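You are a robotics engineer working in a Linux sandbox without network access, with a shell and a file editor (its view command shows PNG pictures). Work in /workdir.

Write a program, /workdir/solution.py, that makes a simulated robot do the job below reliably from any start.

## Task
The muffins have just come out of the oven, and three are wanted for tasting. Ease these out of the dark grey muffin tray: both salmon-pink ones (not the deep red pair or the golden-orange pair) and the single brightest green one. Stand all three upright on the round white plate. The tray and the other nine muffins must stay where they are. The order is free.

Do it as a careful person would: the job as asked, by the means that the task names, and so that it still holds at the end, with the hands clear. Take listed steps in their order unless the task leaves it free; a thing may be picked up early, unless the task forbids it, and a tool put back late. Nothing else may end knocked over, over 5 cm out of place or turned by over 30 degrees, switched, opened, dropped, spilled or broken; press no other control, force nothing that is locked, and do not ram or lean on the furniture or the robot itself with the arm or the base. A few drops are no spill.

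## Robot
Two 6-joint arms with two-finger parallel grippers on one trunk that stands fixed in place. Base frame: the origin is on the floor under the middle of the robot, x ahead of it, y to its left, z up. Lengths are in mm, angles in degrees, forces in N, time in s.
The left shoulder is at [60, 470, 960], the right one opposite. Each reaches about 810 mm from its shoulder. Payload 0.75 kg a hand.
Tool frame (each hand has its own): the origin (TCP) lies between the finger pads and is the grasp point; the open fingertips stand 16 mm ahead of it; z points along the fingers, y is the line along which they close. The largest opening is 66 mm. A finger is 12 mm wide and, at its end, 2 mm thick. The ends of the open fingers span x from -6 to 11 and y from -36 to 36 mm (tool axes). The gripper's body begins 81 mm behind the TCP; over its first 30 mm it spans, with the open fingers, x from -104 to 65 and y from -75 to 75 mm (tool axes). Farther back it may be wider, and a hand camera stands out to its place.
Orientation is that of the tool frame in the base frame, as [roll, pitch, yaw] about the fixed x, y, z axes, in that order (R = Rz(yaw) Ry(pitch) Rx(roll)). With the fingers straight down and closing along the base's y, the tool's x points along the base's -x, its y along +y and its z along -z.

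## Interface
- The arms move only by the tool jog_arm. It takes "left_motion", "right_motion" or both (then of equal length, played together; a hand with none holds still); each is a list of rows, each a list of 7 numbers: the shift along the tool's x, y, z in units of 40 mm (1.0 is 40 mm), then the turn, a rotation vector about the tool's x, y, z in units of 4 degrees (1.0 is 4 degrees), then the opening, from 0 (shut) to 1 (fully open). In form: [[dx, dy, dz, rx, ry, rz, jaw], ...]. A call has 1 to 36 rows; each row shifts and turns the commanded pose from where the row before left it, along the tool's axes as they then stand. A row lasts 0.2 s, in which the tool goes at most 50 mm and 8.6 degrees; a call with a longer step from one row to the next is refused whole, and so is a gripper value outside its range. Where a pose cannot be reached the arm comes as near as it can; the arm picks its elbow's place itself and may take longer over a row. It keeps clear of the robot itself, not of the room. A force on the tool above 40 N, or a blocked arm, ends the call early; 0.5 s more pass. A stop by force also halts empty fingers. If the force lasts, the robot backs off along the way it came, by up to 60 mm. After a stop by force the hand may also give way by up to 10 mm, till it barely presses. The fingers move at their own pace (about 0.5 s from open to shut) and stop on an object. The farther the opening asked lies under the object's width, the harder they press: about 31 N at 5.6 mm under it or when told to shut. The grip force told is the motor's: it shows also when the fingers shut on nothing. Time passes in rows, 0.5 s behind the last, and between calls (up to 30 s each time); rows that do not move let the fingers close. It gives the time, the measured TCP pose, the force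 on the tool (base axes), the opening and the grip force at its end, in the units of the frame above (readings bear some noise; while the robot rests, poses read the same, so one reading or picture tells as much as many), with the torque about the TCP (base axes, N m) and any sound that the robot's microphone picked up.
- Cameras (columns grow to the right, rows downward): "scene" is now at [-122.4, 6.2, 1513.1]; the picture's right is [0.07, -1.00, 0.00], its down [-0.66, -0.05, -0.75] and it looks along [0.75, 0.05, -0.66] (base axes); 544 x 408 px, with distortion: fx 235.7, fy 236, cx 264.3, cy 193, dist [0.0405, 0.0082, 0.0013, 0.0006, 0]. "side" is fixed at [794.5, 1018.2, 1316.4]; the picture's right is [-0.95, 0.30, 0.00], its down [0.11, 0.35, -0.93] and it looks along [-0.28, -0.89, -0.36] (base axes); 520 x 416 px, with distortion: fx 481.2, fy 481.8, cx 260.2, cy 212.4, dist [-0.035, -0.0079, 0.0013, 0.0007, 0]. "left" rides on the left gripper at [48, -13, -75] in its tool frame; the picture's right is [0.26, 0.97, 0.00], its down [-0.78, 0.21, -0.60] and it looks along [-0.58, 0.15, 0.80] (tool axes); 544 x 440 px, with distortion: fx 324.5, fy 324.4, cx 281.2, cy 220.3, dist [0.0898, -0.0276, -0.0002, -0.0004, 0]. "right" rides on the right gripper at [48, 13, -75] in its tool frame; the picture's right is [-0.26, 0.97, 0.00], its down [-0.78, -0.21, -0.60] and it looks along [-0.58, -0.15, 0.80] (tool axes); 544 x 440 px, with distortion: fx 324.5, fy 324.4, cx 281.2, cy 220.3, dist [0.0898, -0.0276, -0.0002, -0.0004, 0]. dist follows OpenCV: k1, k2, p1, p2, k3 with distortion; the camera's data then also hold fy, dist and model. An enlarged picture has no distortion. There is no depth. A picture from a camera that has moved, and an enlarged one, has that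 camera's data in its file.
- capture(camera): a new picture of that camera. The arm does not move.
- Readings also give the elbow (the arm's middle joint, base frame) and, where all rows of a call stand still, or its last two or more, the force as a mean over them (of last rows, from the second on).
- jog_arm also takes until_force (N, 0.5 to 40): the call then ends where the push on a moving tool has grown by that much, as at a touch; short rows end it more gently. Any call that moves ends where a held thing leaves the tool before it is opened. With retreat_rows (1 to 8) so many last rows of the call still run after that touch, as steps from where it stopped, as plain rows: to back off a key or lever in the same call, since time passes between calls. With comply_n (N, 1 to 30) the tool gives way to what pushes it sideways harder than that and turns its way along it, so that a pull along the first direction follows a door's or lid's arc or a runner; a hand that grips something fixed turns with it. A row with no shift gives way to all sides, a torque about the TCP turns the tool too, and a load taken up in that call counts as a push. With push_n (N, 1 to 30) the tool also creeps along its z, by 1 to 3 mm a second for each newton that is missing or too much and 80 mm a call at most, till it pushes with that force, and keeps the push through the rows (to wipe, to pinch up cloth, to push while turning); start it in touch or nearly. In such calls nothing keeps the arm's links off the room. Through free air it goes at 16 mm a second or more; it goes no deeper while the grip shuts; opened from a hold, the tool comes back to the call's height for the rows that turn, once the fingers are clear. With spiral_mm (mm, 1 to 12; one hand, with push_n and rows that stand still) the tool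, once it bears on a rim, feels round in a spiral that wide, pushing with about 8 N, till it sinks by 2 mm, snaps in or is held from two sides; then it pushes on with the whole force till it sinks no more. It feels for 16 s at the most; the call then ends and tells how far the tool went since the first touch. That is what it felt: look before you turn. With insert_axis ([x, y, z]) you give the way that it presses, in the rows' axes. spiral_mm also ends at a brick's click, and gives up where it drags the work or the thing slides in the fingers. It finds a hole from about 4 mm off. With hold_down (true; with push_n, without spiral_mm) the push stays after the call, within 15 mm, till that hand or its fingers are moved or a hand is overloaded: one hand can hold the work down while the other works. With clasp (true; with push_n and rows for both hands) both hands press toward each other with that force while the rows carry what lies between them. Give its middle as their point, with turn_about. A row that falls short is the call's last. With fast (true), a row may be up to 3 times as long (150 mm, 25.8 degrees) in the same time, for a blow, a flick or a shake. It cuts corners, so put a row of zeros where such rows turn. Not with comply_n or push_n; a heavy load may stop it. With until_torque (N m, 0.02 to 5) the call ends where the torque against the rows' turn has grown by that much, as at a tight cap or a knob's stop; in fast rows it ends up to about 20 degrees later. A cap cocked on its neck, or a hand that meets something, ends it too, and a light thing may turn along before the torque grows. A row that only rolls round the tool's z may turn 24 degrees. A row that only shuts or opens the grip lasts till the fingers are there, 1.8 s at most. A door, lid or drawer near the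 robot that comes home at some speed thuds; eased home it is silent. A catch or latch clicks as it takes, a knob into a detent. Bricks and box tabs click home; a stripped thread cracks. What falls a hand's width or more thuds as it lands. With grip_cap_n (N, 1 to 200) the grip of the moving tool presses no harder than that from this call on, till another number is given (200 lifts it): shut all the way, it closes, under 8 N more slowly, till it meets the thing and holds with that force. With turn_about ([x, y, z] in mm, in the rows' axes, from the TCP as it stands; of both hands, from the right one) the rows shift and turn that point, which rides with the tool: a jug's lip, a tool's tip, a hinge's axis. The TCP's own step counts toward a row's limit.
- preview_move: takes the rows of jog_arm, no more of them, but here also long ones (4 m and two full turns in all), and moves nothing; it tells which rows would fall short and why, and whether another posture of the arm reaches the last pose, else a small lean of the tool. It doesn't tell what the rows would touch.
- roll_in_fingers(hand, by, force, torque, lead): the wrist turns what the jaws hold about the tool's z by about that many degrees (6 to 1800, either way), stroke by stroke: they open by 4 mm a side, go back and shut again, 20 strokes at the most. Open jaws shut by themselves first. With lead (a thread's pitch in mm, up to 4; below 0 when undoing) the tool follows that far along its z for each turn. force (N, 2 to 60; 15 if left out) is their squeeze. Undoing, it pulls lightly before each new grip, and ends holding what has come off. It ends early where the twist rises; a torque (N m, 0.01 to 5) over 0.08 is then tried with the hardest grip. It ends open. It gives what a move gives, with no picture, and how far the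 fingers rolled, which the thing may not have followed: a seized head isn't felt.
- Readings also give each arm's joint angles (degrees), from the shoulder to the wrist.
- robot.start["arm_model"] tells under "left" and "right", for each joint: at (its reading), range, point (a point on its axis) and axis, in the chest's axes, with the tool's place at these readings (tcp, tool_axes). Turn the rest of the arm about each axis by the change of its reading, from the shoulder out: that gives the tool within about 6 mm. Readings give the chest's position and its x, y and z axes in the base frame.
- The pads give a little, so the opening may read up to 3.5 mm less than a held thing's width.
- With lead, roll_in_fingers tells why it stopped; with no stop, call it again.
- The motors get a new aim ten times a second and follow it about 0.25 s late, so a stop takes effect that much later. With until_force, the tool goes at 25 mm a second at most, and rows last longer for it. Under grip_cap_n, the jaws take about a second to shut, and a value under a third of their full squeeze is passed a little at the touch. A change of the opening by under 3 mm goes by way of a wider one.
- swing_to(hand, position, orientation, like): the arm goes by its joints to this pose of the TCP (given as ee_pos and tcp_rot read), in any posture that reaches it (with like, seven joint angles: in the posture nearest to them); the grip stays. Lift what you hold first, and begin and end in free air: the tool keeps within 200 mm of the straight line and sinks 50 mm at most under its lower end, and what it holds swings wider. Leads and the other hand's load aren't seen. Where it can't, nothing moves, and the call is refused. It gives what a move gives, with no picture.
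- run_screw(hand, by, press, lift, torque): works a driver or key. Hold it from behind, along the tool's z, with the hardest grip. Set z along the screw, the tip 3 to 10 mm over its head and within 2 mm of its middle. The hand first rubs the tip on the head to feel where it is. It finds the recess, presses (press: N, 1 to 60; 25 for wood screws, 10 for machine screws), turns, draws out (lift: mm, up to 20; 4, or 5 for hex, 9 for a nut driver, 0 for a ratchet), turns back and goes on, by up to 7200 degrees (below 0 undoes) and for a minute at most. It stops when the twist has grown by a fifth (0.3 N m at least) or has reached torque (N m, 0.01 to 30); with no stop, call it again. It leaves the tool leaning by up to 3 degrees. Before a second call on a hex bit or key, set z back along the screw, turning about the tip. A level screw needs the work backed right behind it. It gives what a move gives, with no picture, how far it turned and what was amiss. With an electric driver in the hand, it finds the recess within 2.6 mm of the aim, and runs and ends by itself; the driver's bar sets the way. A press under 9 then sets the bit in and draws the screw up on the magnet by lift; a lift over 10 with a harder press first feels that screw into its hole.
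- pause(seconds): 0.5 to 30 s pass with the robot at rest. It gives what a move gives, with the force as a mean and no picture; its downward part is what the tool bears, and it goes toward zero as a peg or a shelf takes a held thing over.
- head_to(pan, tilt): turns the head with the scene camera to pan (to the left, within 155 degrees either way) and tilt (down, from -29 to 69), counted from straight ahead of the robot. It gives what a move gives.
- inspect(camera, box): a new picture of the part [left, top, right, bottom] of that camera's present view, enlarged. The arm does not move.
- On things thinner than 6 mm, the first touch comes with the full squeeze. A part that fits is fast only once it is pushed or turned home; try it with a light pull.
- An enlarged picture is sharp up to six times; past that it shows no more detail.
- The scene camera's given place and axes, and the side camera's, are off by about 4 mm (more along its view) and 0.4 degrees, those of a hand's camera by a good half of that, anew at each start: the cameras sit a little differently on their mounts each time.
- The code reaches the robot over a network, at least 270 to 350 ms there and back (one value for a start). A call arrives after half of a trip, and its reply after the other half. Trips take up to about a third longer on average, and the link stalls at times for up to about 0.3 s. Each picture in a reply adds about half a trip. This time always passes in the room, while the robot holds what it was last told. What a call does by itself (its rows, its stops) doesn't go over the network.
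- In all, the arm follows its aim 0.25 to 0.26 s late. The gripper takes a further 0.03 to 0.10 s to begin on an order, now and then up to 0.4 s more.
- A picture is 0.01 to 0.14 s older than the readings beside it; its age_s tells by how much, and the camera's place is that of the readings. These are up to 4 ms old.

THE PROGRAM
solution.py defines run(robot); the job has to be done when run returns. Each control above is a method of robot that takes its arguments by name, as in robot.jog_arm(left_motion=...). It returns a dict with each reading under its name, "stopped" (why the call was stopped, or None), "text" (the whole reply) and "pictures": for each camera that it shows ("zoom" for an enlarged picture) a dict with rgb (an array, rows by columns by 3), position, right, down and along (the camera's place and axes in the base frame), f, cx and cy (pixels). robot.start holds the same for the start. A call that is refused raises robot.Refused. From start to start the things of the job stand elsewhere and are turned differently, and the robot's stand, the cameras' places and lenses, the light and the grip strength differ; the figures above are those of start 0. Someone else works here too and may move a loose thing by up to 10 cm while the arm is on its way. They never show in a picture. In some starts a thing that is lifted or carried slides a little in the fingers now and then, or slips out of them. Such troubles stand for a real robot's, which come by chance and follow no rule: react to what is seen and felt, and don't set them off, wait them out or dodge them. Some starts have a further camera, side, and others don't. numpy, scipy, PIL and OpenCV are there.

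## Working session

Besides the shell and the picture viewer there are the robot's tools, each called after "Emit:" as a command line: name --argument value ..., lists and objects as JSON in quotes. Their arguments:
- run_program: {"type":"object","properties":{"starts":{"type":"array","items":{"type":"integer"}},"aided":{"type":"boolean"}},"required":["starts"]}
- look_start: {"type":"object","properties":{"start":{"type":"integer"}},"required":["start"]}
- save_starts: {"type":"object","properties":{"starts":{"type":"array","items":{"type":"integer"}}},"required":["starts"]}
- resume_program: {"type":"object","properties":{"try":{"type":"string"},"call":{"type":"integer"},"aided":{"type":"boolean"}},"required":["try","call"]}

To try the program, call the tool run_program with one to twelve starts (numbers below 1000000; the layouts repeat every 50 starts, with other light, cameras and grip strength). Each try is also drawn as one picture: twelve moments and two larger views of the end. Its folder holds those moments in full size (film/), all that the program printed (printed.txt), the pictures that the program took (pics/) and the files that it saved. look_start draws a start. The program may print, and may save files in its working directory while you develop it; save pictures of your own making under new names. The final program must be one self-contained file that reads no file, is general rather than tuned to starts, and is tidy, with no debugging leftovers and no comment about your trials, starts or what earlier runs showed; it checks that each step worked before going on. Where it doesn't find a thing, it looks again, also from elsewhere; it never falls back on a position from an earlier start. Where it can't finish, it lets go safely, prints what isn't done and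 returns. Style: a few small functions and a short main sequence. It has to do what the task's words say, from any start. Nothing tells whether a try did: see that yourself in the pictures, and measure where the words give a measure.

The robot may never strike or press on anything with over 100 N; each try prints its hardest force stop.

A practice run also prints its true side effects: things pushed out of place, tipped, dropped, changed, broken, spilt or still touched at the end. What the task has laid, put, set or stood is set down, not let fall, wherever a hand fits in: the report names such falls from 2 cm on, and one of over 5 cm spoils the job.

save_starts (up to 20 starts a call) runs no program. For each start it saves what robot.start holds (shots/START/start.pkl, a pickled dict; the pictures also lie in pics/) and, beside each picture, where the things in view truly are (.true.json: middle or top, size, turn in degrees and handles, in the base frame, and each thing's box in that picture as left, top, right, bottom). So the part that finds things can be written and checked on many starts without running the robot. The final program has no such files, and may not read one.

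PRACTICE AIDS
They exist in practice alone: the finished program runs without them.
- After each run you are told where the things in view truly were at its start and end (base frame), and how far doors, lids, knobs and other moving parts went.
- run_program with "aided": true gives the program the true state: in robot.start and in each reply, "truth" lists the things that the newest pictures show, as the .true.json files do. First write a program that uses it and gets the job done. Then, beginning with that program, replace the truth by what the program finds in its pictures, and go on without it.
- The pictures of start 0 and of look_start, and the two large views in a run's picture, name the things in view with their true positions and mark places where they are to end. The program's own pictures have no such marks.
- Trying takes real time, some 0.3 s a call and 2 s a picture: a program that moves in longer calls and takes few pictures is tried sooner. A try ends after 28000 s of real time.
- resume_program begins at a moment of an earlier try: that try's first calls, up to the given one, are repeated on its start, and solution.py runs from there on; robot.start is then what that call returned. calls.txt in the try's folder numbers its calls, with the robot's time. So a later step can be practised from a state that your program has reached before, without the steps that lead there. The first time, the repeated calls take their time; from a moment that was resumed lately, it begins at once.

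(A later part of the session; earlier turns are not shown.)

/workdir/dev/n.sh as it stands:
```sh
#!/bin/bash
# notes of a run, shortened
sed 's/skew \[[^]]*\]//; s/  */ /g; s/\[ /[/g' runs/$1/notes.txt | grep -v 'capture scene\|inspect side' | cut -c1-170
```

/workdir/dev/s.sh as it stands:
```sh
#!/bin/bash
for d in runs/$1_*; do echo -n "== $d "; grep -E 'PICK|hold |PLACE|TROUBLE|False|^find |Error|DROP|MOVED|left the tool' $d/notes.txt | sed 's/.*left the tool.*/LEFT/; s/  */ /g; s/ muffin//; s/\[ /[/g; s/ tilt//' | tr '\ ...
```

Emit:
run_program --starts '[18,19,20,21,22,24,25,26]' --aided true

```text
start 18: the program ran to its end; ended at 295 s after 168 calls; force stops 0; side effects: none; picture: runs/018_start18/film.png
truly, at the start (base frame, mm): pink muffin middle [580.0, 605.0, 930.0]; plate top [447.0, 166.0, 946.0], turned -9.0 degrees; pink muffin middle [578.0, 687.0, 932.0]; bright green muffin middle [661.0, 690.0, 932.0]; side plate middle [447.0, 166.0, 950.0], turned -9.0 degrees; wooden coaster middle [594.0, 416.0, 944.0], turned -94.0 degrees; lid middle [698.0, 401.0, 1118.0], turned -70.0 degrees; soda bottle middle [698.0, 401.0, 1031.0], turned -70.0 degrees; top drawer middle [630.0, 198.0, 803.0], slid to 0.0 (shut 0.0, open 615.0)
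truly, at the end (base frame, mm): pink muffin middle [443.0, 123.0, 963.0]; plate top [447.0, 166.0, 946.0], turned -9.0 degrees; pink muffin middle [487.0, 184.0, 965.0]; bright green muffin middle [410.0, 196.0, 965.0]; cooker back right knob middle [427.0, 665.0, 825.0], turned to 0.0 degrees (shut 0.0, open 160.0); cooker oven dial middle [427.0, 800.0, 825.0], turned to 0.0 degrees (shut 0.0, open 260.0)
truly, parts that move: top drawer slides from 0 (shut) to 615 (open) mm: 0 at the start, 0 to 0 on the way, 0 at the end; cooker back right knob turns from 0 (shut) to 160 (open) degrees: 0 at the start, 0 to 0 on the way, 0 at the end; cooker oven dial turns from 0 (shut) to 260 (open) degrees: 0 at the start, 0 to 0 on the way, 0 at the end; second drawer slides from 0 (shut) to 615 (open) mm: 0 at the start, 0 to 0 on the way, 0 at the end
Trouble with the green muffin: the hand did not get to its aim.

start 19: the program ran to its end; ended at 406 s after 231 calls; force stops 0; side effects: none; picture: runs/018_start19/film.png
truly, at the start (base frame, mm): pink muffin middle [530.0, 405.0, 930.0]; plate top [391.0, -68.0, 946.0], turned -158.0 degrees; pink muffin middle [528.0, 487.0, 932.0]; bright green muffin middle [611.0, 490.0, 932.0]; side plate middle [391.0, -68.0, 950.0], turned -158.0 degrees; wooden coaster middle [544.0, 216.0, 944.0], turned -94.0 degrees; cooling rack middle [670.0, -200.0, 949.0], turned -90.0 degrees; lid middle [648.0, 201.0, 1118.0], turned -70.0 degrees; soda bottle middle [648.0, 201.0, 1031.0], turned -70.0 degrees; cooker front right knob middle [377.0, 375.0, 825.0], turned to 0.0 degrees (shut 0.0, open 160.0); top drawer middle [580.0, -2.0, 803.0], slid to 0.0 (shut 0.0, open 615.0)
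truly, at the end (base frame, mm): pink muffin middle [370.0, -106.0, 963.0]; plate top [391.0, -68.0, 946.0], turned -158.0 degrees; pink muffin middle [424.0, -114.0, 970.0]; bright green muffin middle [431.0, -65.0, 965.0]; cooker back left knob middle [377.0, 735.0, 825.0], turned to 0.0 degrees (shut 0.0, open 160.0); cooker oven dial middle [377.0, 600.0, 825.0], turned to 0.0 degrees (shut 0.0, open 260.0); cooker front left knob middle [377.0, 825.0, 825.0], turned to 0.0 degrees (shut 0.0, open 160.0); red muffin middle [521.0, 654.0, 931.0]; red muffin middle [525.0, 570.0, 932.0]
truly, parts that move: cooker front right knob turns from 0 (shut) to 160 (open) degrees: 0 at the start, 0 to 0 on the way, 0 at the end; top drawer slides from 0 (shut) to 615 (open) mm: 0 at the start, 0 to 0 on the way, 0 at the end; cooker back right knob turns from 0 (shut) to 160 (open) degrees: 0 at the start, 0 to 0 on the way, 0 at the end; cooker oven dial turns from 0 (shut) to 260 (open) degrees: 0 at the start, 0 to 0 on the way, 0 at the end; cooker front left knob turns from 0 (shut) to 160 (open) degrees: 0 at the start, 0 to 0 on the way, 0 at the end; cooker back left knob turns from 0 (shut) to 160 (open) degrees: 0 at the start, 0 to 0 on the way, 0 at the end; second drawer slides from 0 (shut) to 615 (open) mm: 0 at the start, 0 to 0 on the way, 0 at the end
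Trouble with a pink muffin: the hand did not get to its aim.
Trouble with a pink muffin: it did not come up with the fingers.
Trouble with a pink muffin: its top is not to be seen.
Not done: a pink muffin does not stand upright on the plate.

start 20: the program ran to its end; ended at 234 s after 126 calls; force stops 0; side effects: none; picture: runs/018_start20/film.png
truly, at the start (base frame, mm): pink muffin middle [580.0, 355.0, 930.0]; plate top [441.0, -79.0, 946.0], turned 22.0 degrees; pink muffin middle [578.0, 437.0, 932.0]; bright green muffin middle [661.0, 440.0, 932.0]; side plate middle [441.0, -79.0, 950.0], turned 22.0 degrees; wooden coaster middle [594.0, 166.0, 944.0], turned -94.0 degrees; cooker front right knob middle [427.0, 325.0, 825.0], turned to 0.0 degrees (shut 0.0, open 160.0); lid middle [698.0, 151.0, 1118.0], turned -70.0 degrees; soda bottle middle [698.0, 151.0, 1031.0], turned -70.0 degrees; cooling rack middle [720.0, -250.0, 949.0], turned -90.0 degrees
truly, at the end (base frame, mm): pink muffin middle [422.0, -118.0, 963.0]; plate top [441.0, -79.0, 946.0], turned 22.0 degrees; pink muffin middle [483.0, -79.0, 964.0]; bright green muffin middle [408.0, -46.0, 965.0]; cooker back left knob middle [427.0, 685.0, 825.0], turned to 0.0 degrees (shut 0.0, open 160.0); cooker front left knob middle [427.0, 775.0, 825.0], turned to 0.0 degrees (shut 0.0, open 160.0); cooker oven dial middle [427.0, 550.0, 825.0], turned to 0.0 degrees (shut 0.0, open 260.0)
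truly, parts that move: cooker front right knob turns from 0 (shut) to 160 (open) degrees: 0 at the start, 0 to 0 on the way, 0 at the end; cooker back right knob turns from 0 (shut) to 160 (open) degrees: 0 at the start, 0 to 0 on the way, 0 at the end; cooker oven dial turns from 0 (shut) to 260 (open) degrees: 0 at the start, 0 to 0 on the way, 0 at the end; cooker back left knob turns from 0 (shut) to 160 (open) degrees: 0 at the start, 0 to 0 on the way, 0 at the end; cooker front left knob turns from 0 (shut) to 160 (open) degrees: 0 at the start, 0 to 0 on the way, 0 at the end; top drawer slides from 0 (shut) to 615 (open) mm: 0 at the start, 0 to 0 on the way, 0 at the end; second drawer slides from 0 (shut) to 615 (open) mm: 0 at the start, 0 to 0 on the way, 0 at the end

start 21: the program ran to its end; ended at 214 s after 121 calls; force stops 0; side effects: none; picture: runs/018_start21/film.png
truly, at the start (base frame, mm): pink muffin middle [580.0, 605.0, 930.0]; plate top [427.0, 111.0, 946.0], turned 64.0 degrees; pink muffin middle [578.0, 687.0, 932.0]; bright green muffin middle [661.0, 690.0, 932.0]; side plate middle [427.0, 111.0, 950.0], turned 64.0 degrees; wooden coaster middle [594.0, 416.0, 944.0], turned -94.0 degrees
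truly, at the end (base frame, mm): pink muffin middle [414.0, 69.0, 963.0]; plate top [427.0, 111.0, 946.0], turned 64.0 degrees; pink muffin middle [463.0, 124.0, 964.0]; bright green muffin middle [391.0, 143.0, 965.0]; cooker back right knob middle [427.0, 665.0, 825.0], turned to 0.0 degrees (shut 0.0, open 160.0); cooker oven dial middle [427.0, 800.0, 825.0], turned to 0.0 degrees (shut 0.0, open 260.0); cooker front right knob middle [427.0, 575.0, 825.0], turned to 0.0 degrees (shut 0.0, open 160.0)
truly, parts that move: cooker front right knob turns from 0 (shut) to 160 (open) degrees: 0 at the start, 0 to 0 on the way, 0 at the end; cooker back right knob turns from 0 (shut) to 160 (open) degrees: 0 at the start, 0 to 0 on the way, 0 at the end; cooker oven dial turns from 0 (shut) to 260 (open) degrees: 0 at the start, 0 to 0 on the way, 0 at the end; top drawer slides from 0 (shut) to 615 (open) mm: 0 at the start, 0 to 0 on the way, 0 at the end; second drawer slides from 0 (shut) to 615 (open) mm: 0 at the start, 0 to 0 on the way, 0 at the end

start 22: the program ran to its end; ended at 220 s after 123 calls; force stops 0; side effects: none; picture: runs/018_start22/film.png
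truly, at the start (base frame, mm): pink muffin middle [580.0, 605.0, 930.0]; plate top [411.0, 123.0, 946.0], turned 174.0 degrees; pink muffin middle [578.0, 687.0, 932.0]; bright green muffin middle [661.0, 690.0, 932.0]; side plate middle [411.0, 123.0, 950.0], turned 174.0 degrees; wooden coaster middle [594.0, 416.0, 944.0], turned -94.0 degrees; lid middle [698.0, 401.0, 1118.0], turned -70.0 degrees; soda bottle middle [698.0, 401.0, 1031.0], turned -70.0 degrees; cooker front right knob middle [427.0, 575.0, 825.0], turned to 0.0 degrees (shut 0.0, open 160.0); top drawer middle [630.0, 198.0, 803.0], slid to 0.0 (shut 0.0, open 615.0); cooker back right knob middle [427.0, 665.0, 825.0], turned to 0.0 degrees (shut 0.0, open 160.0)
truly, at the end (base frame, mm): pink muffin middle [398.0, 80.0, 963.0]; plate top [411.0, 123.0, 946.0], turned 174.0 degrees; pink muffin middle [448.0, 133.0, 964.0]; bright green muffin middle [379.0, 155.0, 964.0]; cooker back right knob middle [427.0, 665.0, 825.0], turned to 0.0 degrees (shut 0.0, open 160.0); cooker oven dial middle [427.0, 800.0, 825.0], turned to 0.0 degrees (shut 0.0, open 260.0)
truly, parts that move: cooker front right knob turns from 0 (shut) to 160 (open) degrees: 0 at the start, 0 to 0 on the way, 0 at the end; top drawer slides from 0 (shut) to 615 (open) mm: 0 at the start, 0 to 0 on the way, 0 at the end; cooker back right knob turns from 0 (shut) to 160 (open) degrees: 0 at the start, 0 to 0 on the way, 0 at the end; cooker oven dial turns from 0 (shut) to 260 (open) degrees: 0 at the start, 0 to 0 on the way, 0 at the end; second drawer slides from 0 (shut) to 615 (open) mm: 0 at the start, 0 to 0 on the way, 0 at the end

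start 24: the program ran to its end; ended at 223 s after 122 calls; force stops 0; side effects: none; picture: runs/018_start24/film.png
truly, at the start (base frame, mm): pink muffin middle [580.0, 605.0, 930.0]; plate top [424.0, 112.0, 946.0], turned 45.0 degrees; pink muffin middle [578.0, 687.0, 932.0]; bright green muffin middle [661.0, 690.0, 932.0]; side plate middle [424.0, 112.0, 950.0], turned 45.0 degrees; wooden coaster middle [594.0, 416.0, 944.0], turned -94.0 degrees; lid middle [698.0, 401.0, 1118.0], turned -70.0 degrees; soda bottle middle [698.0, 401.0, 1031.0], turned -70.0 degrees; cooker front right knob middle [427.0, 575.0, 825.0], turned to 0.0 degrees (shut 0.0, open 160.0); top drawer middle [630.0, 198.0, 803.0], slid to 0.0 (shut 0.0, open 615.0)
truly, at the end (base frame, mm): pink muffin middle [414.0, 73.0, 963.0]; plate top [424.0, 112.0, 946.0], turned 45.0 degrees; pink muffin middle [465.0, 122.0, 964.0]; bright green muffin middle [394.0, 141.0, 964.0]; cooker back right knob middle [427.0, 665.0, 825.0], turned to 0.0 degrees (shut 0.0, open 160.0); cooker oven dial middle [427.0, 800.0, 825.0], turned to 0.0 degrees (shut 0.0, open 260.0)
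truly, parts that move: cooker front right knob turns from 0 (shut) to 160 (open) degrees: 0 at the start, 0 to 0 on the way, 0 at the end; top drawer slides from 0 (shut) to 615 (open) mm: 0 at the start, 0 to 0 on the way, 0 at the end; cooker back right knob turns from 0 (shut) to 160 (open) degrees: 0 at the start, 0 to 0 on the way, 0 at the end; cooker oven dial turns from 0 (shut) to 260 (open) degrees: 0 at the start, 0 to 0 on the way, 0 at the end; second drawer slides from 0 (shut) to 615 (open) mm: 0 at the start, 0 to 0 on the way, 0 at the end

start 25: the program ran to its end; ended at 219 s after 122 calls; force stops 0; side effects: none; picture: runs/018_start25/film.png
truly, at the start (base frame, mm): pink muffin middle [580.0, 555.0, 930.0]; plate top [417.0, 124.0, 946.0], turned 63.0 degrees; pink muffin middle [578.0, 637.0, 932.0]; bright green muffin middle [661.0, 640.0, 932.0]; side plate middle [417.0, 124.0, 950.0], turned 63.0 degrees; wooden coaster middle [594.0, 366.0, 944.0], turned -94.0 degrees; lid middle [698.0, 351.0, 1118.0], turned -70.0 degrees; soda bottle middle [698.0, 351.0, 1031.0], turned -70.0 degrees; cooker front right knob middle [427.0, 525.0, 825.0], turned to 0.0 degrees (shut 0.0, open 160.0); top drawer middle [630.0, 148.0, 803.0], slid to 0.0 (shut 0.0, open 615.0); cooker back right knob middle [427.0, 615.0, 825.0], turned to 0.0 degrees (shut 0.0, open 160.0); pale green muffin middle [664.0, 557.0, 932.0]; large burner cap middle [590.0, 607.0, 901.0], turned -90.0 degrees; large burner crown middle [590.0, 607.0, 892.0], turned -90.0 degrees
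truly, at the end (base frame, mm): pink muffin middle [405.0, 87.0, 963.0]; plate top [417.0, 124.0, 946.0], turned 63.0 degrees; pink muffin middle [459.0, 135.0, 964.0]; bright green muffin middle [386.0, 158.0, 964.0]; cooker oven dial middle [428.0, 750.0, 825.0], turned to 0.0 degrees (shut 0.0, open 260.0); cooker back right knob middle [427.0, 615.0, 825.0], turned to 0.0 degrees (shut 0.0, open 160.0); cooker front right knob middle [427.0, 525.0, 825.0], turned to 0.0 degrees (shut 0.0, open 160.0); red muffin middle [575.0, 721.0, 932.0]
truly, parts that move: cooker front right knob turns from 0 (shut) to 160 (open) degrees: 0 at the start, 0 to 0 on the way, 0 at the end; top drawer slides from 0 (shut) to 615 (open) mm: 0 at the start, 0 to 0 on the way, 0 at the end; cooker back right knob turns from 0 (shut) to 160 (open) degrees: 0 at the start, 0 to 0 on the way, 0 at the end; cooker oven dial turns from 0 (shut) to 260 (open) degrees: 0 at the start, 0 to 0 on the way, 0 at the end; second drawer slides from 0 (shut) to 615 (open) mm: 0 at the start, 0 to 0 on the way, 0 at the end

start 26: the program ran to its end; ended at 216 s after 120 calls; force stops 0; side effects: none; picture: runs/018_start26/film.png
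truly, at the start (base frame, mm): pink muffin middle [630.0, 505.0, 930.0]; plate top [463.0, 107.0, 946.0], turned 167.0 degrees; pink muffin middle [628.0, 587.0, 932.0]; bright green muffin middle [711.0, 590.0, 932.0]; side plate middle [463.0, 107.0, 950.0], turned 167.0 degrees; wooden coaster middle [644.0, 316.0, 944.0], turned -94.0 degrees; cooker front right knob middle [477.0, 475.0, 825.0], turned to 0.0 degrees (shut 0.0, open 160.0); lid middle [748.0, 301.0, 1118.0], turned -70.0 degrees; soda bottle middle [748.0, 301.0, 1031.0], turned -70.0 degrees
truly, at the end (base frame, mm): pink muffin middle [454.0, 70.0, 963.0]; plate top [463.0, 107.0, 946.0], turned 167.0 degrees; pink muffin middle [507.0, 122.0, 964.0]; bright green muffin middle [428.0, 143.0, 964.0]; cooker oven dial middle [477.0, 700.0, 825.0], turned to 0.0 degrees (shut 0.0, open 260.0)
truly, parts that move: cooker front right knob turns from 0 (shut) to 160 (open) degrees: 0 at the start, 0 to 0 on the way, 0 at the end; cooker back right knob turns from 0 (shut) to 160 (open) degrees: 0 at the start, 0 to 0 on the way, 0 at the end; cooker oven dial turns from 0 (shut) to 260 (open) degrees: 0 at the start, 0 to 0 on the way, 0 at the end; top drawer slides from 0 (shut) to 615 (open) mm: 0 at the start, 0 to 0 on the way, 0 at the end; second drawer slides from 0 (shut) to 615 (open) mm: 0 at the start, 0 to 0 on the way, 0 at the end
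```

```bash
cd /workdir && dev/s.sh 018; grep -h casts runs/018_*/notes.txt | sort -k3 -n | tail -5
```

```text
== runs/018_start18 PICK 0 10;LEFT; hold [1.5 -0.5 -13.3];PLACE 10;PICK 1 10; hold [0.6 0.3 -9.0];LEFT;PLACE 10;PICK 5 24; hold [5.6 -0.7 -10.0];LEFT;LEFT;LEFT;LEFT;TROUBLE the hand did not get to its aim;PLACE 21;find 0.6 [630.9 671.1 953.4] 0.002;PICK 5 23; hold [4.8 -0.0 -9.3];PLACE 23;33 1.0;23 1.0;24 1.0;
== runs/018_start19 PICK 0 10;LEFT; hold [0.2 0.4 -11.9];PLACE 27;PICK 1 10; hold [0.7 0.0 -10.6];LEFT;LEFT;LEFT;LEFT;TROUBLE the hand did not get to its aim;PLACE 10;find 0.6 [502.5 470.2 950.6] 0.003;PICK 1 10;LEFT; hold [0.2 -0.4 -11.2];LEFT;TROUBLE it did not come up with the fingers;find 0.6 [502.9 470.4 950.6] 0.003;PICK 1 10;LEFT; hold [1.2 0.7 -11.5];PLACE 28;on plate a pink False [-39.0 -38.4 -0.0];on plate a pink False [17.2 -37.8 0.0];find 0.02 [434.3 -62.0 950.6] 0.586;find 0.02 [438.3 -66.0 950.6] 0.59;find 0.03 [438.3 -58.0 950.6] 0.568;find 0.13 [442.3 -58.0 950.6] 0.543;find 0.0 [-121.7 -374.0 950.6] 1.261;TROUBLE its top is not to be seen;PICK 5 10; hold [3.1 -0.9 -12.0];PLACE 27;on plate a pink False [60.4 5.1 0.0];33 1.0;9 0.0;35 1.0;
== runs/018_start20 PICK 0 17; hold [2.5 -0.0 -10.3];PLACE 37;PICK 1 16; hold [0.6 0.5 -11.6];LEFT;PLACE 37;PICK 5 19; hold [3.3 0.0 -9.4];PLACE 22;27 1.0;23 1.0;37 1.0;
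== runs/018_start21 PICK 0 10; hold [2.1 0.6 -8.7];PLACE 10;PICK 1 10; hold [0.7 0.5 -8.0];PLACE 10;PICK 5 25; hold [6.4 -0.5 -8.6];PLACE 25;23 1.0;38 1.0;27 1.0;
== runs/018_start22 PICK 0 10; hold [0.7 -0.5 -12.4];PLACE 10;PICK 1 10; hold [1.1 -0.0 -10.4];PLACE 10;PICK 5 23; hold [4.5 0.3 -9.6];LEFT;PLACE 23;40 1.0;30 1.0;25 1.0;
== runs/018_start24 PICK 0 10; hold [1.1 -0.1 -13.1];LEFT;LEFT;PLACE 10;PICK 1 10; hold [1.7 -0.4 -13.1];LEFT;PLACE 10;PICK 5 24;LEFT; hold [5.3 -0.7 -8.2];LEFT;PLACE 24;33 1.0;27 1.0;26 1.0;
== runs/018_start25 PICK 0 10;LEFT; hold [2.8 -0.6 -10.6];PLACE 10;PICK 1 10; hold [1.1 -0.2 -12.0];PLACE 10;PICK 5 21; hold [4.8 -1.0 -12.9];LEFT;PLACE 21;36 1.0;24 1.0;27 1.0;
== runs/018_start26 PICK 0 11; hold [2.2 -0.7 -10.3];PLACE 11;PICK 1 13; hold [0.6 -0.0 -14.1];PLACE 13;PICK 5 32; hold [8.7 -0.3 -11.2];LEFT;LEFT;PLACE 32;33 1.0;21 1.0;25 1.0;
casts 5 3.4
casts 5 3.4
casts 8 3.5
casts 6 3.6
casts 6 3.8
```

```bash
cd /workdir && cat > dev/w.py <<'E'
import pickle,glob,sys
for d in sorted(glob.glob(f'runs/{sys.argv[1]}_*')):
    J=pickle.load(open(d+'/jogs.pkl','rb')); s=''; last=None
    for k,a,b in J:
        if 'left_motion' in k:
            w=k['left_motion'][-1][6]*66
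            if w<47:
                if last!=w: s+=f'\n {w:.0f}:'
                s+=f" {b['left_width']:.0f}/{b['left_grip_force']}"+('*' if b['stopped'] else '')
            last=w
    print(d,s)
E
python3 dev/w.py 018; dev/n.sh 018_start19 | grep -B32 -m1 'pink muffin False'
```

```text
runs/018_start18 
 43: 45/0.1* 43/2.2 43/2.9 43/2.7 43/2.1 43/2.0 43/2.6 43/2.9 43/2.5
 43: 45/3.1 44/2.2* 42/3.3 42/3.7 43/3.0 46/1.2 44/2.5 44/2.5 44/2.7
 42: 43/4.0 45/2.0* 45/1.6* 45/1.8* 43/5.8* 42/1.9 42/2.6 42/2.8 42/2.9 42/2.3
 41: 42/4.2 41/3.1 41/3.0 41/2.9 41/3.6 41/2.9 41/3.6 41/3.2
runs/018_start19 
 43: 45/0.0* 43/2.2 43/2.7 43/2.6 43/2.6 43/2.3 43/2.1 43/2.3 43/2.6 43/2.7
 43: 45/2.9 46/2.0* 46/3.9* 47/1.8* 45/5.2* 43/3.0 43/2.9 43/3.4 43/2.2 43/3.1
 42: 45/1.4* 43/2.0* 46/0.1 43/0.1
 41: 44/1.4* 41/1.2 41/1.1 41/1.4 41/1.2 41/1.1 41/1.8 41/2.5
 43: 45/2.1 44/2.8 44/3.4 44/2.9 44/2.7 44/2.5 44/3.1
runs/018_start20 
 43: 44/3.1 44/2.1 43/2.1 43/2.2 43/1.9 43/2.4 43/2.8
 43: 45/3.3 45/2.2* 43/3.3 43/2.3 43/2.7 43/2.6 43/3.5 43/2.7 43/3.2 43/2.8
 42: 43/3.0 43/1.9 43/2.8 43/1.6 43/2.7 43/2.2 43/2.5 43/2.1
runs/018_start21 
 43: 44/2.9 43/2.7 43/2.4 43/2.8 43/2.7 43/2.6 44/3.3
 43: 44/3.4 44/2.6 44/2.3 44/2.7 44/2.3 44/2.7 44/2.7 44/2.9
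 41: 44/3.8 42/3.0 42/2.7 42/3.2 42/2.6 42/2.6 42/2.7 43/3.0
runs/018_start22 
 43: 44/1.4 44/2.1 44/1.7 44/1.4 44/2.3 44/2.4 44/2.4
 43: 44/4.0 43/2.9 43/2.9 43/2.6 43/3.0 43/3.3 43/2.8 43/3.2
 42: 43/3.9 45/2.0* 41/3.1 45/3.2 42/2.9 42/2.3 42/2.1 42/2.5 43/3.0
runs/018_start24 
 43: 44/2.9 43/3.2* 43/3.0* 43/3.1 43/3.1 43/2.5 43/3.0 43/2.6
 43: 45/3.3 47/1.8* 44/2.7 44/3.4 44/2.8 44/2.5 44/2.9 44/3.0
 42: 44/2.7* 42/2.2* 42/2.6 42/2.5 42/3.1 42/2.6 42/2.2 42/2.8 42/2.9 42/2.6
runs/018_start25 
 43: 45/2.5* 42/2.6 44/2.2 44/2.6 44/2.4 44/2.3 44/2.3 44/2.4 44/2.2
 43: 45/3.6 44/2.6 44/2.5 44/2.6 44/2.5 44/2.7 44/3.5
 42: 42/3.5 42/3.0 44/2.4* 42/2.5 42/2.7 42/2.5 42/2.0 42/2.7 43/2.8
runs/018_start26 
 43: 44/3.4 44/2.2 44/2.5 44/2.3 44/2.8 44/2.7 44/2.3
 43: 44/2.9 44/2.8 44/2.6 44/2.6 44/2.2 44/3.1 44/2.0
 40: 42/3.5 42/2.4* 40/2.6 40/3.0 44/1.1* 41/2.3 41/2.2 41/2.7 41/2.4 42/2.6
 depth [-0.4 0.6 -3.7]
 move l [521.7 488.5 935.5] err [1.1 1.4 5.0] F [3.1 0.5 15.8] w 60.4 g 0.0 t 261.6 
 depth [1.1 1.3 -6.0]
 grip [522.9 489.2 935.1] F [-8.0 -0.1 0.8] w 44.3 g 1.4 t 264.1 stopped in row 2 (left hand): the held thing left the tool; the commanded pose is now the measured one
 hold [1.2 0.7 -11.5]
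 move l [521.7 488.5 976.5] err [1.2 0.2 6.9] F [1.5 0.0 -9.1] w 41.0 g 1.2 t 266.8 
 move l [511.7 488.2 994.5] err [-1.5 1.2 5.7] F [17.7 0.3 0.3] w 41.0 g 1.1 t 268.4 
 move l [511.7 488.2 994.5] err [-0.9 -0.2 4.6] F [-6.1 -0.1 -2.0] w 41.0 g 1.4 t 269.8 
 move l [423.2 -46.9 1006.4] err [2.1 1.8 -2.6] F [-16.9 25.0 -9.1] w 41.0 g 1.2 t 275.4 
head score 0.51
 [47] inspect scene 
head good 0.9
plate moved [0.1 0.1 0.0]
PLACE tilt 28
 move l [431.0 -59.7 979.4] err [-0.9 -1.8 1.9] F [6.2 -7.8 10.3] w 41.0 g 1.1 t 279.6 
 move l [433.9 -63.8 964.4] err [1.4 -0.8 6.8] F [-8.9 11.8 3.3] w 41.4 g 1.8 t 281.8 
 move l [433.9 -63.8 964.4] err [0.4 0.3 2.3] F [-14.0 20.3 1.2] w 41.4 g 2.5 t 283.4 
 grip [434.8 -64.4 970.9] F [1.0 -1.2 1.3] w 66.0 g 0.1 t 285.6 left hand out of reach, approached as far as the arm can: row 1 (row 1: the arm is stretched; short by 0.0
 move l [425.3 -51.5 1009.4] err [-5.4 3.2 -19.5] F [18.2 -23.0 3.1] w 66.0 g 0.1 t 288.0 
 move l [425.3 -51.5 1009.4] err [-4.8 3.1 22.9] F [-16.7 23.0 -10.3] w 66.0 g 0.0 t 289.8 
 move l [425.3 -51.5 1009.4] err [0.9 -0.1 -1.1] F [-17.5 24.6 -9.1] w 66.0 g 0.1 t 291.6 
 move l [318.1 53.9 1101.4] err [-1.3 -2.1 7.2] F [-0.6 3.6 -9.4] w 66.0 g 0.1 t 294.2 
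 move l [318.1 53.9 1101.4] err [0.7 -1.2 -0.0] F [10.5 -17.5 8.2] w 66.0 g 0.0 t 295.6 
head score 0.6
 [49] inspect scene 
head good 1.0
plate moved [-0.1 -0.1 0.0]
 [50] capture left 
plate good 116 116 [2.2 -1.1 2.2]
top good 30 42 filled 1.0 [196.8 209.4]
on plate a pink muffin True [20.4 -38.5 0.0]
top good 5 31 filled 0.17 [0.0 0.0]
on plate a pink muffin False [-39.0 -38.4 -0.0]
```

```bash
cd /workdir && wc -l src/* && cat src/a_head.py src/b_vis.py
```

```text
   70 src/a_head.py
  129 src/b_vis.py
  149 src/c_arm.py
  290 src/d_job.py
   60 src/z_dev.py
  698 total
"""Ease both salmon-pink muffins and the brightest green one out of the tray onto the plate.

The head camera finds the tray and the plate and tells the muffins apart. The hand camera then
measures where they lie from the fingers, since the joint readings are a few degrees off.
Lengths are in mm. A muffin's place is the middle of its widest ring, the plate's that of its rim.
"""
import itertools

import cv2
import numpy as np
from scipy import ndimage
from scipy.spatial.distance import pdist
from scipy.spatial.transform import Rotation

UP, LEVEL = np.array([0, 0, 1.0]), np.array([1.0, 1, 0])

# The hand, in tool axes: the point between the fingertips and the outline of an open finger.
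OPEN = 66.0
TIP = np.array([3.2, 0, 15.7])
FINGER_END = np.array([(7.9, 35.5, 15.7), (7.9, 32.9, 15.7), (-1.6, 32.9, 15.7), (-1.6, 35.5, 15.7)])
FINGER_ROOT = np.array([(14.4, 46.1, -13), (14.4, 35.3, -13), (-11.2, 35.3, -13), (-11.2, 46.1, -13)])
JOINTS = [0, 1, 3, 4, 5, 6]
ARM_LENGTH, HAND_LENGTH = 603, 216

# The things: radius and height of the domed top, and how far the foot lies under it.
WORKTOP = 940
MUFFIN, MUFFIN_FOOT = (30.0, 11.0), 23
PLATE, PLATE_DEPTH = (100.0, 1.0), 14
CUPS = 83.5 * np.array([(row - 1, column - 1.5, 0) for row in range(3) for column in range(4)])

# The wanted muffins, with the hue of their tops and its spread in degrees.
WANTED = [("a pink muffin", (21, 9)), ("a pink muffin", (21, 9)), ("the green muffin", (97, 38))]
TRIES = 4


def length(v):
    return np.linalg.norm(v, axis=-1)


def unit(v):
    return v / length(v)[..., None]


def turn(vector):
    return Rotation.from_rotvec(vector).as_matrix()


def turn_between(a, b):
    return Rotation.from_matrix(b @ a.T).as_rotvec()


def ring(count):
    angles = np.arange(count) * 2 * np.pi / count
    return np.c_[np.cos(angles), np.sin(angles), np.zeros(count)]


def square(span, cell):
    steps = np.arange(-span, span + 1, cell)
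    return np.stack(np.meshgrid(steps, steps, [0], indexing="ij"), -1)[:, :, 0]


def sample(image, pixels):
    return ndimage.map_coordinates(image, [pixels[..., 1], pixels[..., 0]], order=1, mode="nearest")


def hue(rgb):
    red, green, blue = np.moveaxis(rgb, -1, 0)
    return np.degrees(np.arctan2(np.sqrt(3) * (green - blue), 2 * red - green - blue))


def paint(image, pixels, value, margin=1):
    """Fill the hull of the pixels, in place."""
    hull = cv2.convexHull(np.clip(pixels, -5000, 5000).round().astype(np.int32))
    return cv2.polylines(cv2.fillConvexPoly(image, hull, value), [hull], True, value, margin)


class View:
    """A picture with its camera."""

    def __init__(self, picture):
        self.eye = np.array(picture["position"], float)
        self.axes = Rotation.from_matrix(np.c_[picture["right"], picture["down"], picture["along"]]).as_matrix()
        self.focal = np.array([picture["f"], picture.get("fy", picture["f"])])
        self.middle, self.dist = np.array([picture["cx"], picture["cy"]]), picture.get("dist", (0, 0))
        self.rgb = cv2.GaussianBlur(picture["rgb"].astype(np.float32), (0, 0), 0.8)
        self.cake = np.maximum(self.rgb[..., :2].max(2) - 0.6 * self.rgb[..., 2], 0)
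        self.white = self.rgb.min(2)
        self.hidden = np.pad(np.zeros_like(self.white[2:-2, 2:-2]), 2, constant_values=1)

    def lens(self, local):
        flat = local[..., :2] / np.maximum(local[..., 2:], 1)
        r2 = np.minimum((flat ** 2).sum(-1, keepdims=True), 2.5)
        return flat * (1 + self.dist[0] * r2 + self.dist[1] * r2 ** 2) * self.focal + self.middle

    def pixels(self, points):
        return self.lens((points - self.eye) @ self.axes)

    def colours(self, centres):
        """The colour of each muffin's top, without its highlights; nan where it is hidden."""
        pixels = self.pixels(centres[:, None] + np.vstack([8 * ring(12) + 10 * UP, 17 * ring(24) + 8 * UP]))
        rgb = np.stack([sample(self.rgb[..., k], pixels) for k in range(3)], -1)
        seen = sample(self.hidden, pixels) == 0
        return np.array([np.percentile(c[s], 30, 0) if s.mean() > 0.5 else [np.nan] * 3 for c, s in zip(rgb, seen)])

    def likeness(self, hues, others=()):
        """A shade that is bright where the picture is rich in these hues, except on the other muffins."""
        saturation = np.ptp(self.rgb, axis=2) / (self.rgb.max(2) + 30)
        shade = 550 * saturation / (1 + ((hue(self.rgb) - hues[0]) / hues[1]) ** 4)
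        for centre in others:
            paint(shade, self.pixels(centre + outline(self.eye - centre, *MUFFIN, 24)), 0)
        return shade


def search(view, shade, centres, radius, span, present=(0,), yaws=(0,), cell=4):
    """Shift and turn a level pattern of bright discs to where it matches best; gives the centres there."""
    grid = centres.mean(0) + square(span, cell)
    pixels = view.pixels(grid)
    flat = np.where(sample(view.hidden, pixels) > 0, np.nan, np.log(sample(shade, pixels) + 10))

    def beside(image, offset):
        return np.roll(image, -np.round(offset[:2] / cell).astype(int), (0, 1))

    edges = [beside(flat, (radius - 11) * way) - beside(flat, (radius + 11) * way) for way in ring(24)]
    discs, found = np.nan_to_num(np.clip(edges, -0.5, 0.5) * 2 - 0.4).mean(0), []
    for yaw in yaws:
        offsets = (centres - centres.mean(0)) @ turn(np.radians(yaw) * UP).T
        score = np.mean([beside(discs, offset) for offset in offsets[list(present)]], 0)
        found.append((score.max(), grid.reshape(-1, 3)[score.argmax()] + offsets))
    return max(found, key=lambda item: item[0])


def outline(eye, radius, height, count):
    """Points on the silhouette of a dome that stands at the origin."""
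    stretch = np.array([1, 1, radius / height])
    sight, part = unit(eye * stretch), radius / np.linalg.norm(eye * stretch)
    across = unit(np.cross(sight, UP))
    points = part * sight + np.sqrt(1 - part ** 2) * ring(count) @ [across, np.cross(sight, across), sight]
    points[:, 2] = np.maximum(points[:, 2], 0)
    return radius * unit(points) / stretch


def align(view, shade, centres, shape, pivot, stray, leans=(0,), yaws=(0,)):
    """Slide the camera, and swing it about the pivot, to where the domes near that stand out best."""
    rims = np.array([outline(view.eye - centre, *shape, int(shape[0] / 2)) for centre in centres])
    probes = np.array([centres[:, None] + rims + gap * unit(rims) for gap in (-4, 4)]).reshape(2, 1, -1, 3)
    weights, found = 1 / (1 + ((probes[0] - pivot) ** 2).sum(-1) / 70 ** 2), []
    for swing in turn(np.radians(list(itertools.product(leans, leans, yaws)))):
        eyes, axes = pivot + swing @ (view.eye - pivot) + square(stray, 4).reshape(-1, 1, 3), swing @ view.axes
        pixels = view.lens((probes - eyes) @ axes)
        inner, outer = np.log(sample(shade, pixels) + 10)
        seen = weights * (sample(view.hidden, pixels).max(0) == 0)
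        score = (np.clip(inner - outer, -1, 1) * seen).sum(1) / (seen.sum(1) + 0.2 * weights.sum())
        found.append((score.max(), eyes[score.argmax(), 0], axes))
    _, view.eye, view.axes = max(found, key=lambda item: item[0])


def edge_misses(view, shade, points, reach):
    """How far the picture's edges lie outside an outline, how that changes with each point, and which count."""
    pixels = view.pixels(points)
    along = unit(np.roll(pixels, -1, 0) - np.roll(pixels, 1, 0))
    out = np.c_[-along[:, 1], along[:, 0]][:, None]
    scale = view.focal[0] / np.linalg.norm(points.mean(0) - view.eye)
    offsets = np.linspace(-1, 1, 41) * max(reach * scale, 3)
    probes = pixels[:, None] + offsets[:, None] * out
    fall = sample(shade, probes - 1.5 * out) - sample(shade, probes + 1.5 * out)
    seen = sample(view.hidden, probes).max(1) == 0
    clear = seen & (fall.max(1) > 6) & (fall.argmax(1) % 40 > 0)
    slope = ((view.pixels(points[:, None] + 0.01 * np.eye(3)) - pixels[:, None]) * out).sum(-1) / 0.01
    noise = max(0.7, 0.4 * scale)
    return np.where(clear, offsets[fall.argmax(1)] / noise, 1e3)[seen], slope[seen] / noise, seen


def fit(view, shade, centres, shape, slack):
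    """Match domes to the picture's edges by moving the camera; slack is its leeway in place and turn.

    Gives each dome's own offset and which of its visible edge points fit."""
    count, eye, axes = len(centres), view.eye, view.axes
    stiffness = 1 / np.r_[slack, np.tile([0.25, 0.25, 0.4 if count > 1 else 0.01], count)] ** 2
    state = np.zeros(6 + 3 * count)
    for reach in (10, 7, 5, 3, 2):
        rows, misses = [], []
        for i, own in enumerate(state[6:].reshape(-1, 3)):
            centre = centres[i] + own * LEVEL
            rim = outline(view.eye - centre, shape[0] + own[2], shape[1], int(1.4 * shape[0]))
            miss, slope, seen = edge_misses(view, shade, centre + rim, reach)
            row = np.zeros((len(miss), len(state)))
            row[:, :6] = -np.c_[slope, np.cross(centre + rim[seen] - view.eye, slope)]
            row[:, 6 + 3 * i:9 + 3 * i] = np.c_[slope[:, :2], (slope * rim[seen] * LEVEL).sum(1) / shape[0]]
            rows.append(row)
            misses.append(miss)
        a, b, change = np.vstack(rows), np.concatenate(misses), 0 * state
        for tolerance in (8, 4, 2, 1.5, 1.5, 1.5):
            weighted = a.T / (1 + ((a @ change - b) / tolerance) ** 2)
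            change = np.linalg.solve(weighted @ a + np.diag(stiffness), weighted @ b - stiffness * state)
        state += change
        view.eye, view.axes = eye + state[:3], turn(state[3:6]) @ axes
    return state[6:].reshape(-1, 3), [abs(miss) < 2 for miss in misses]
```

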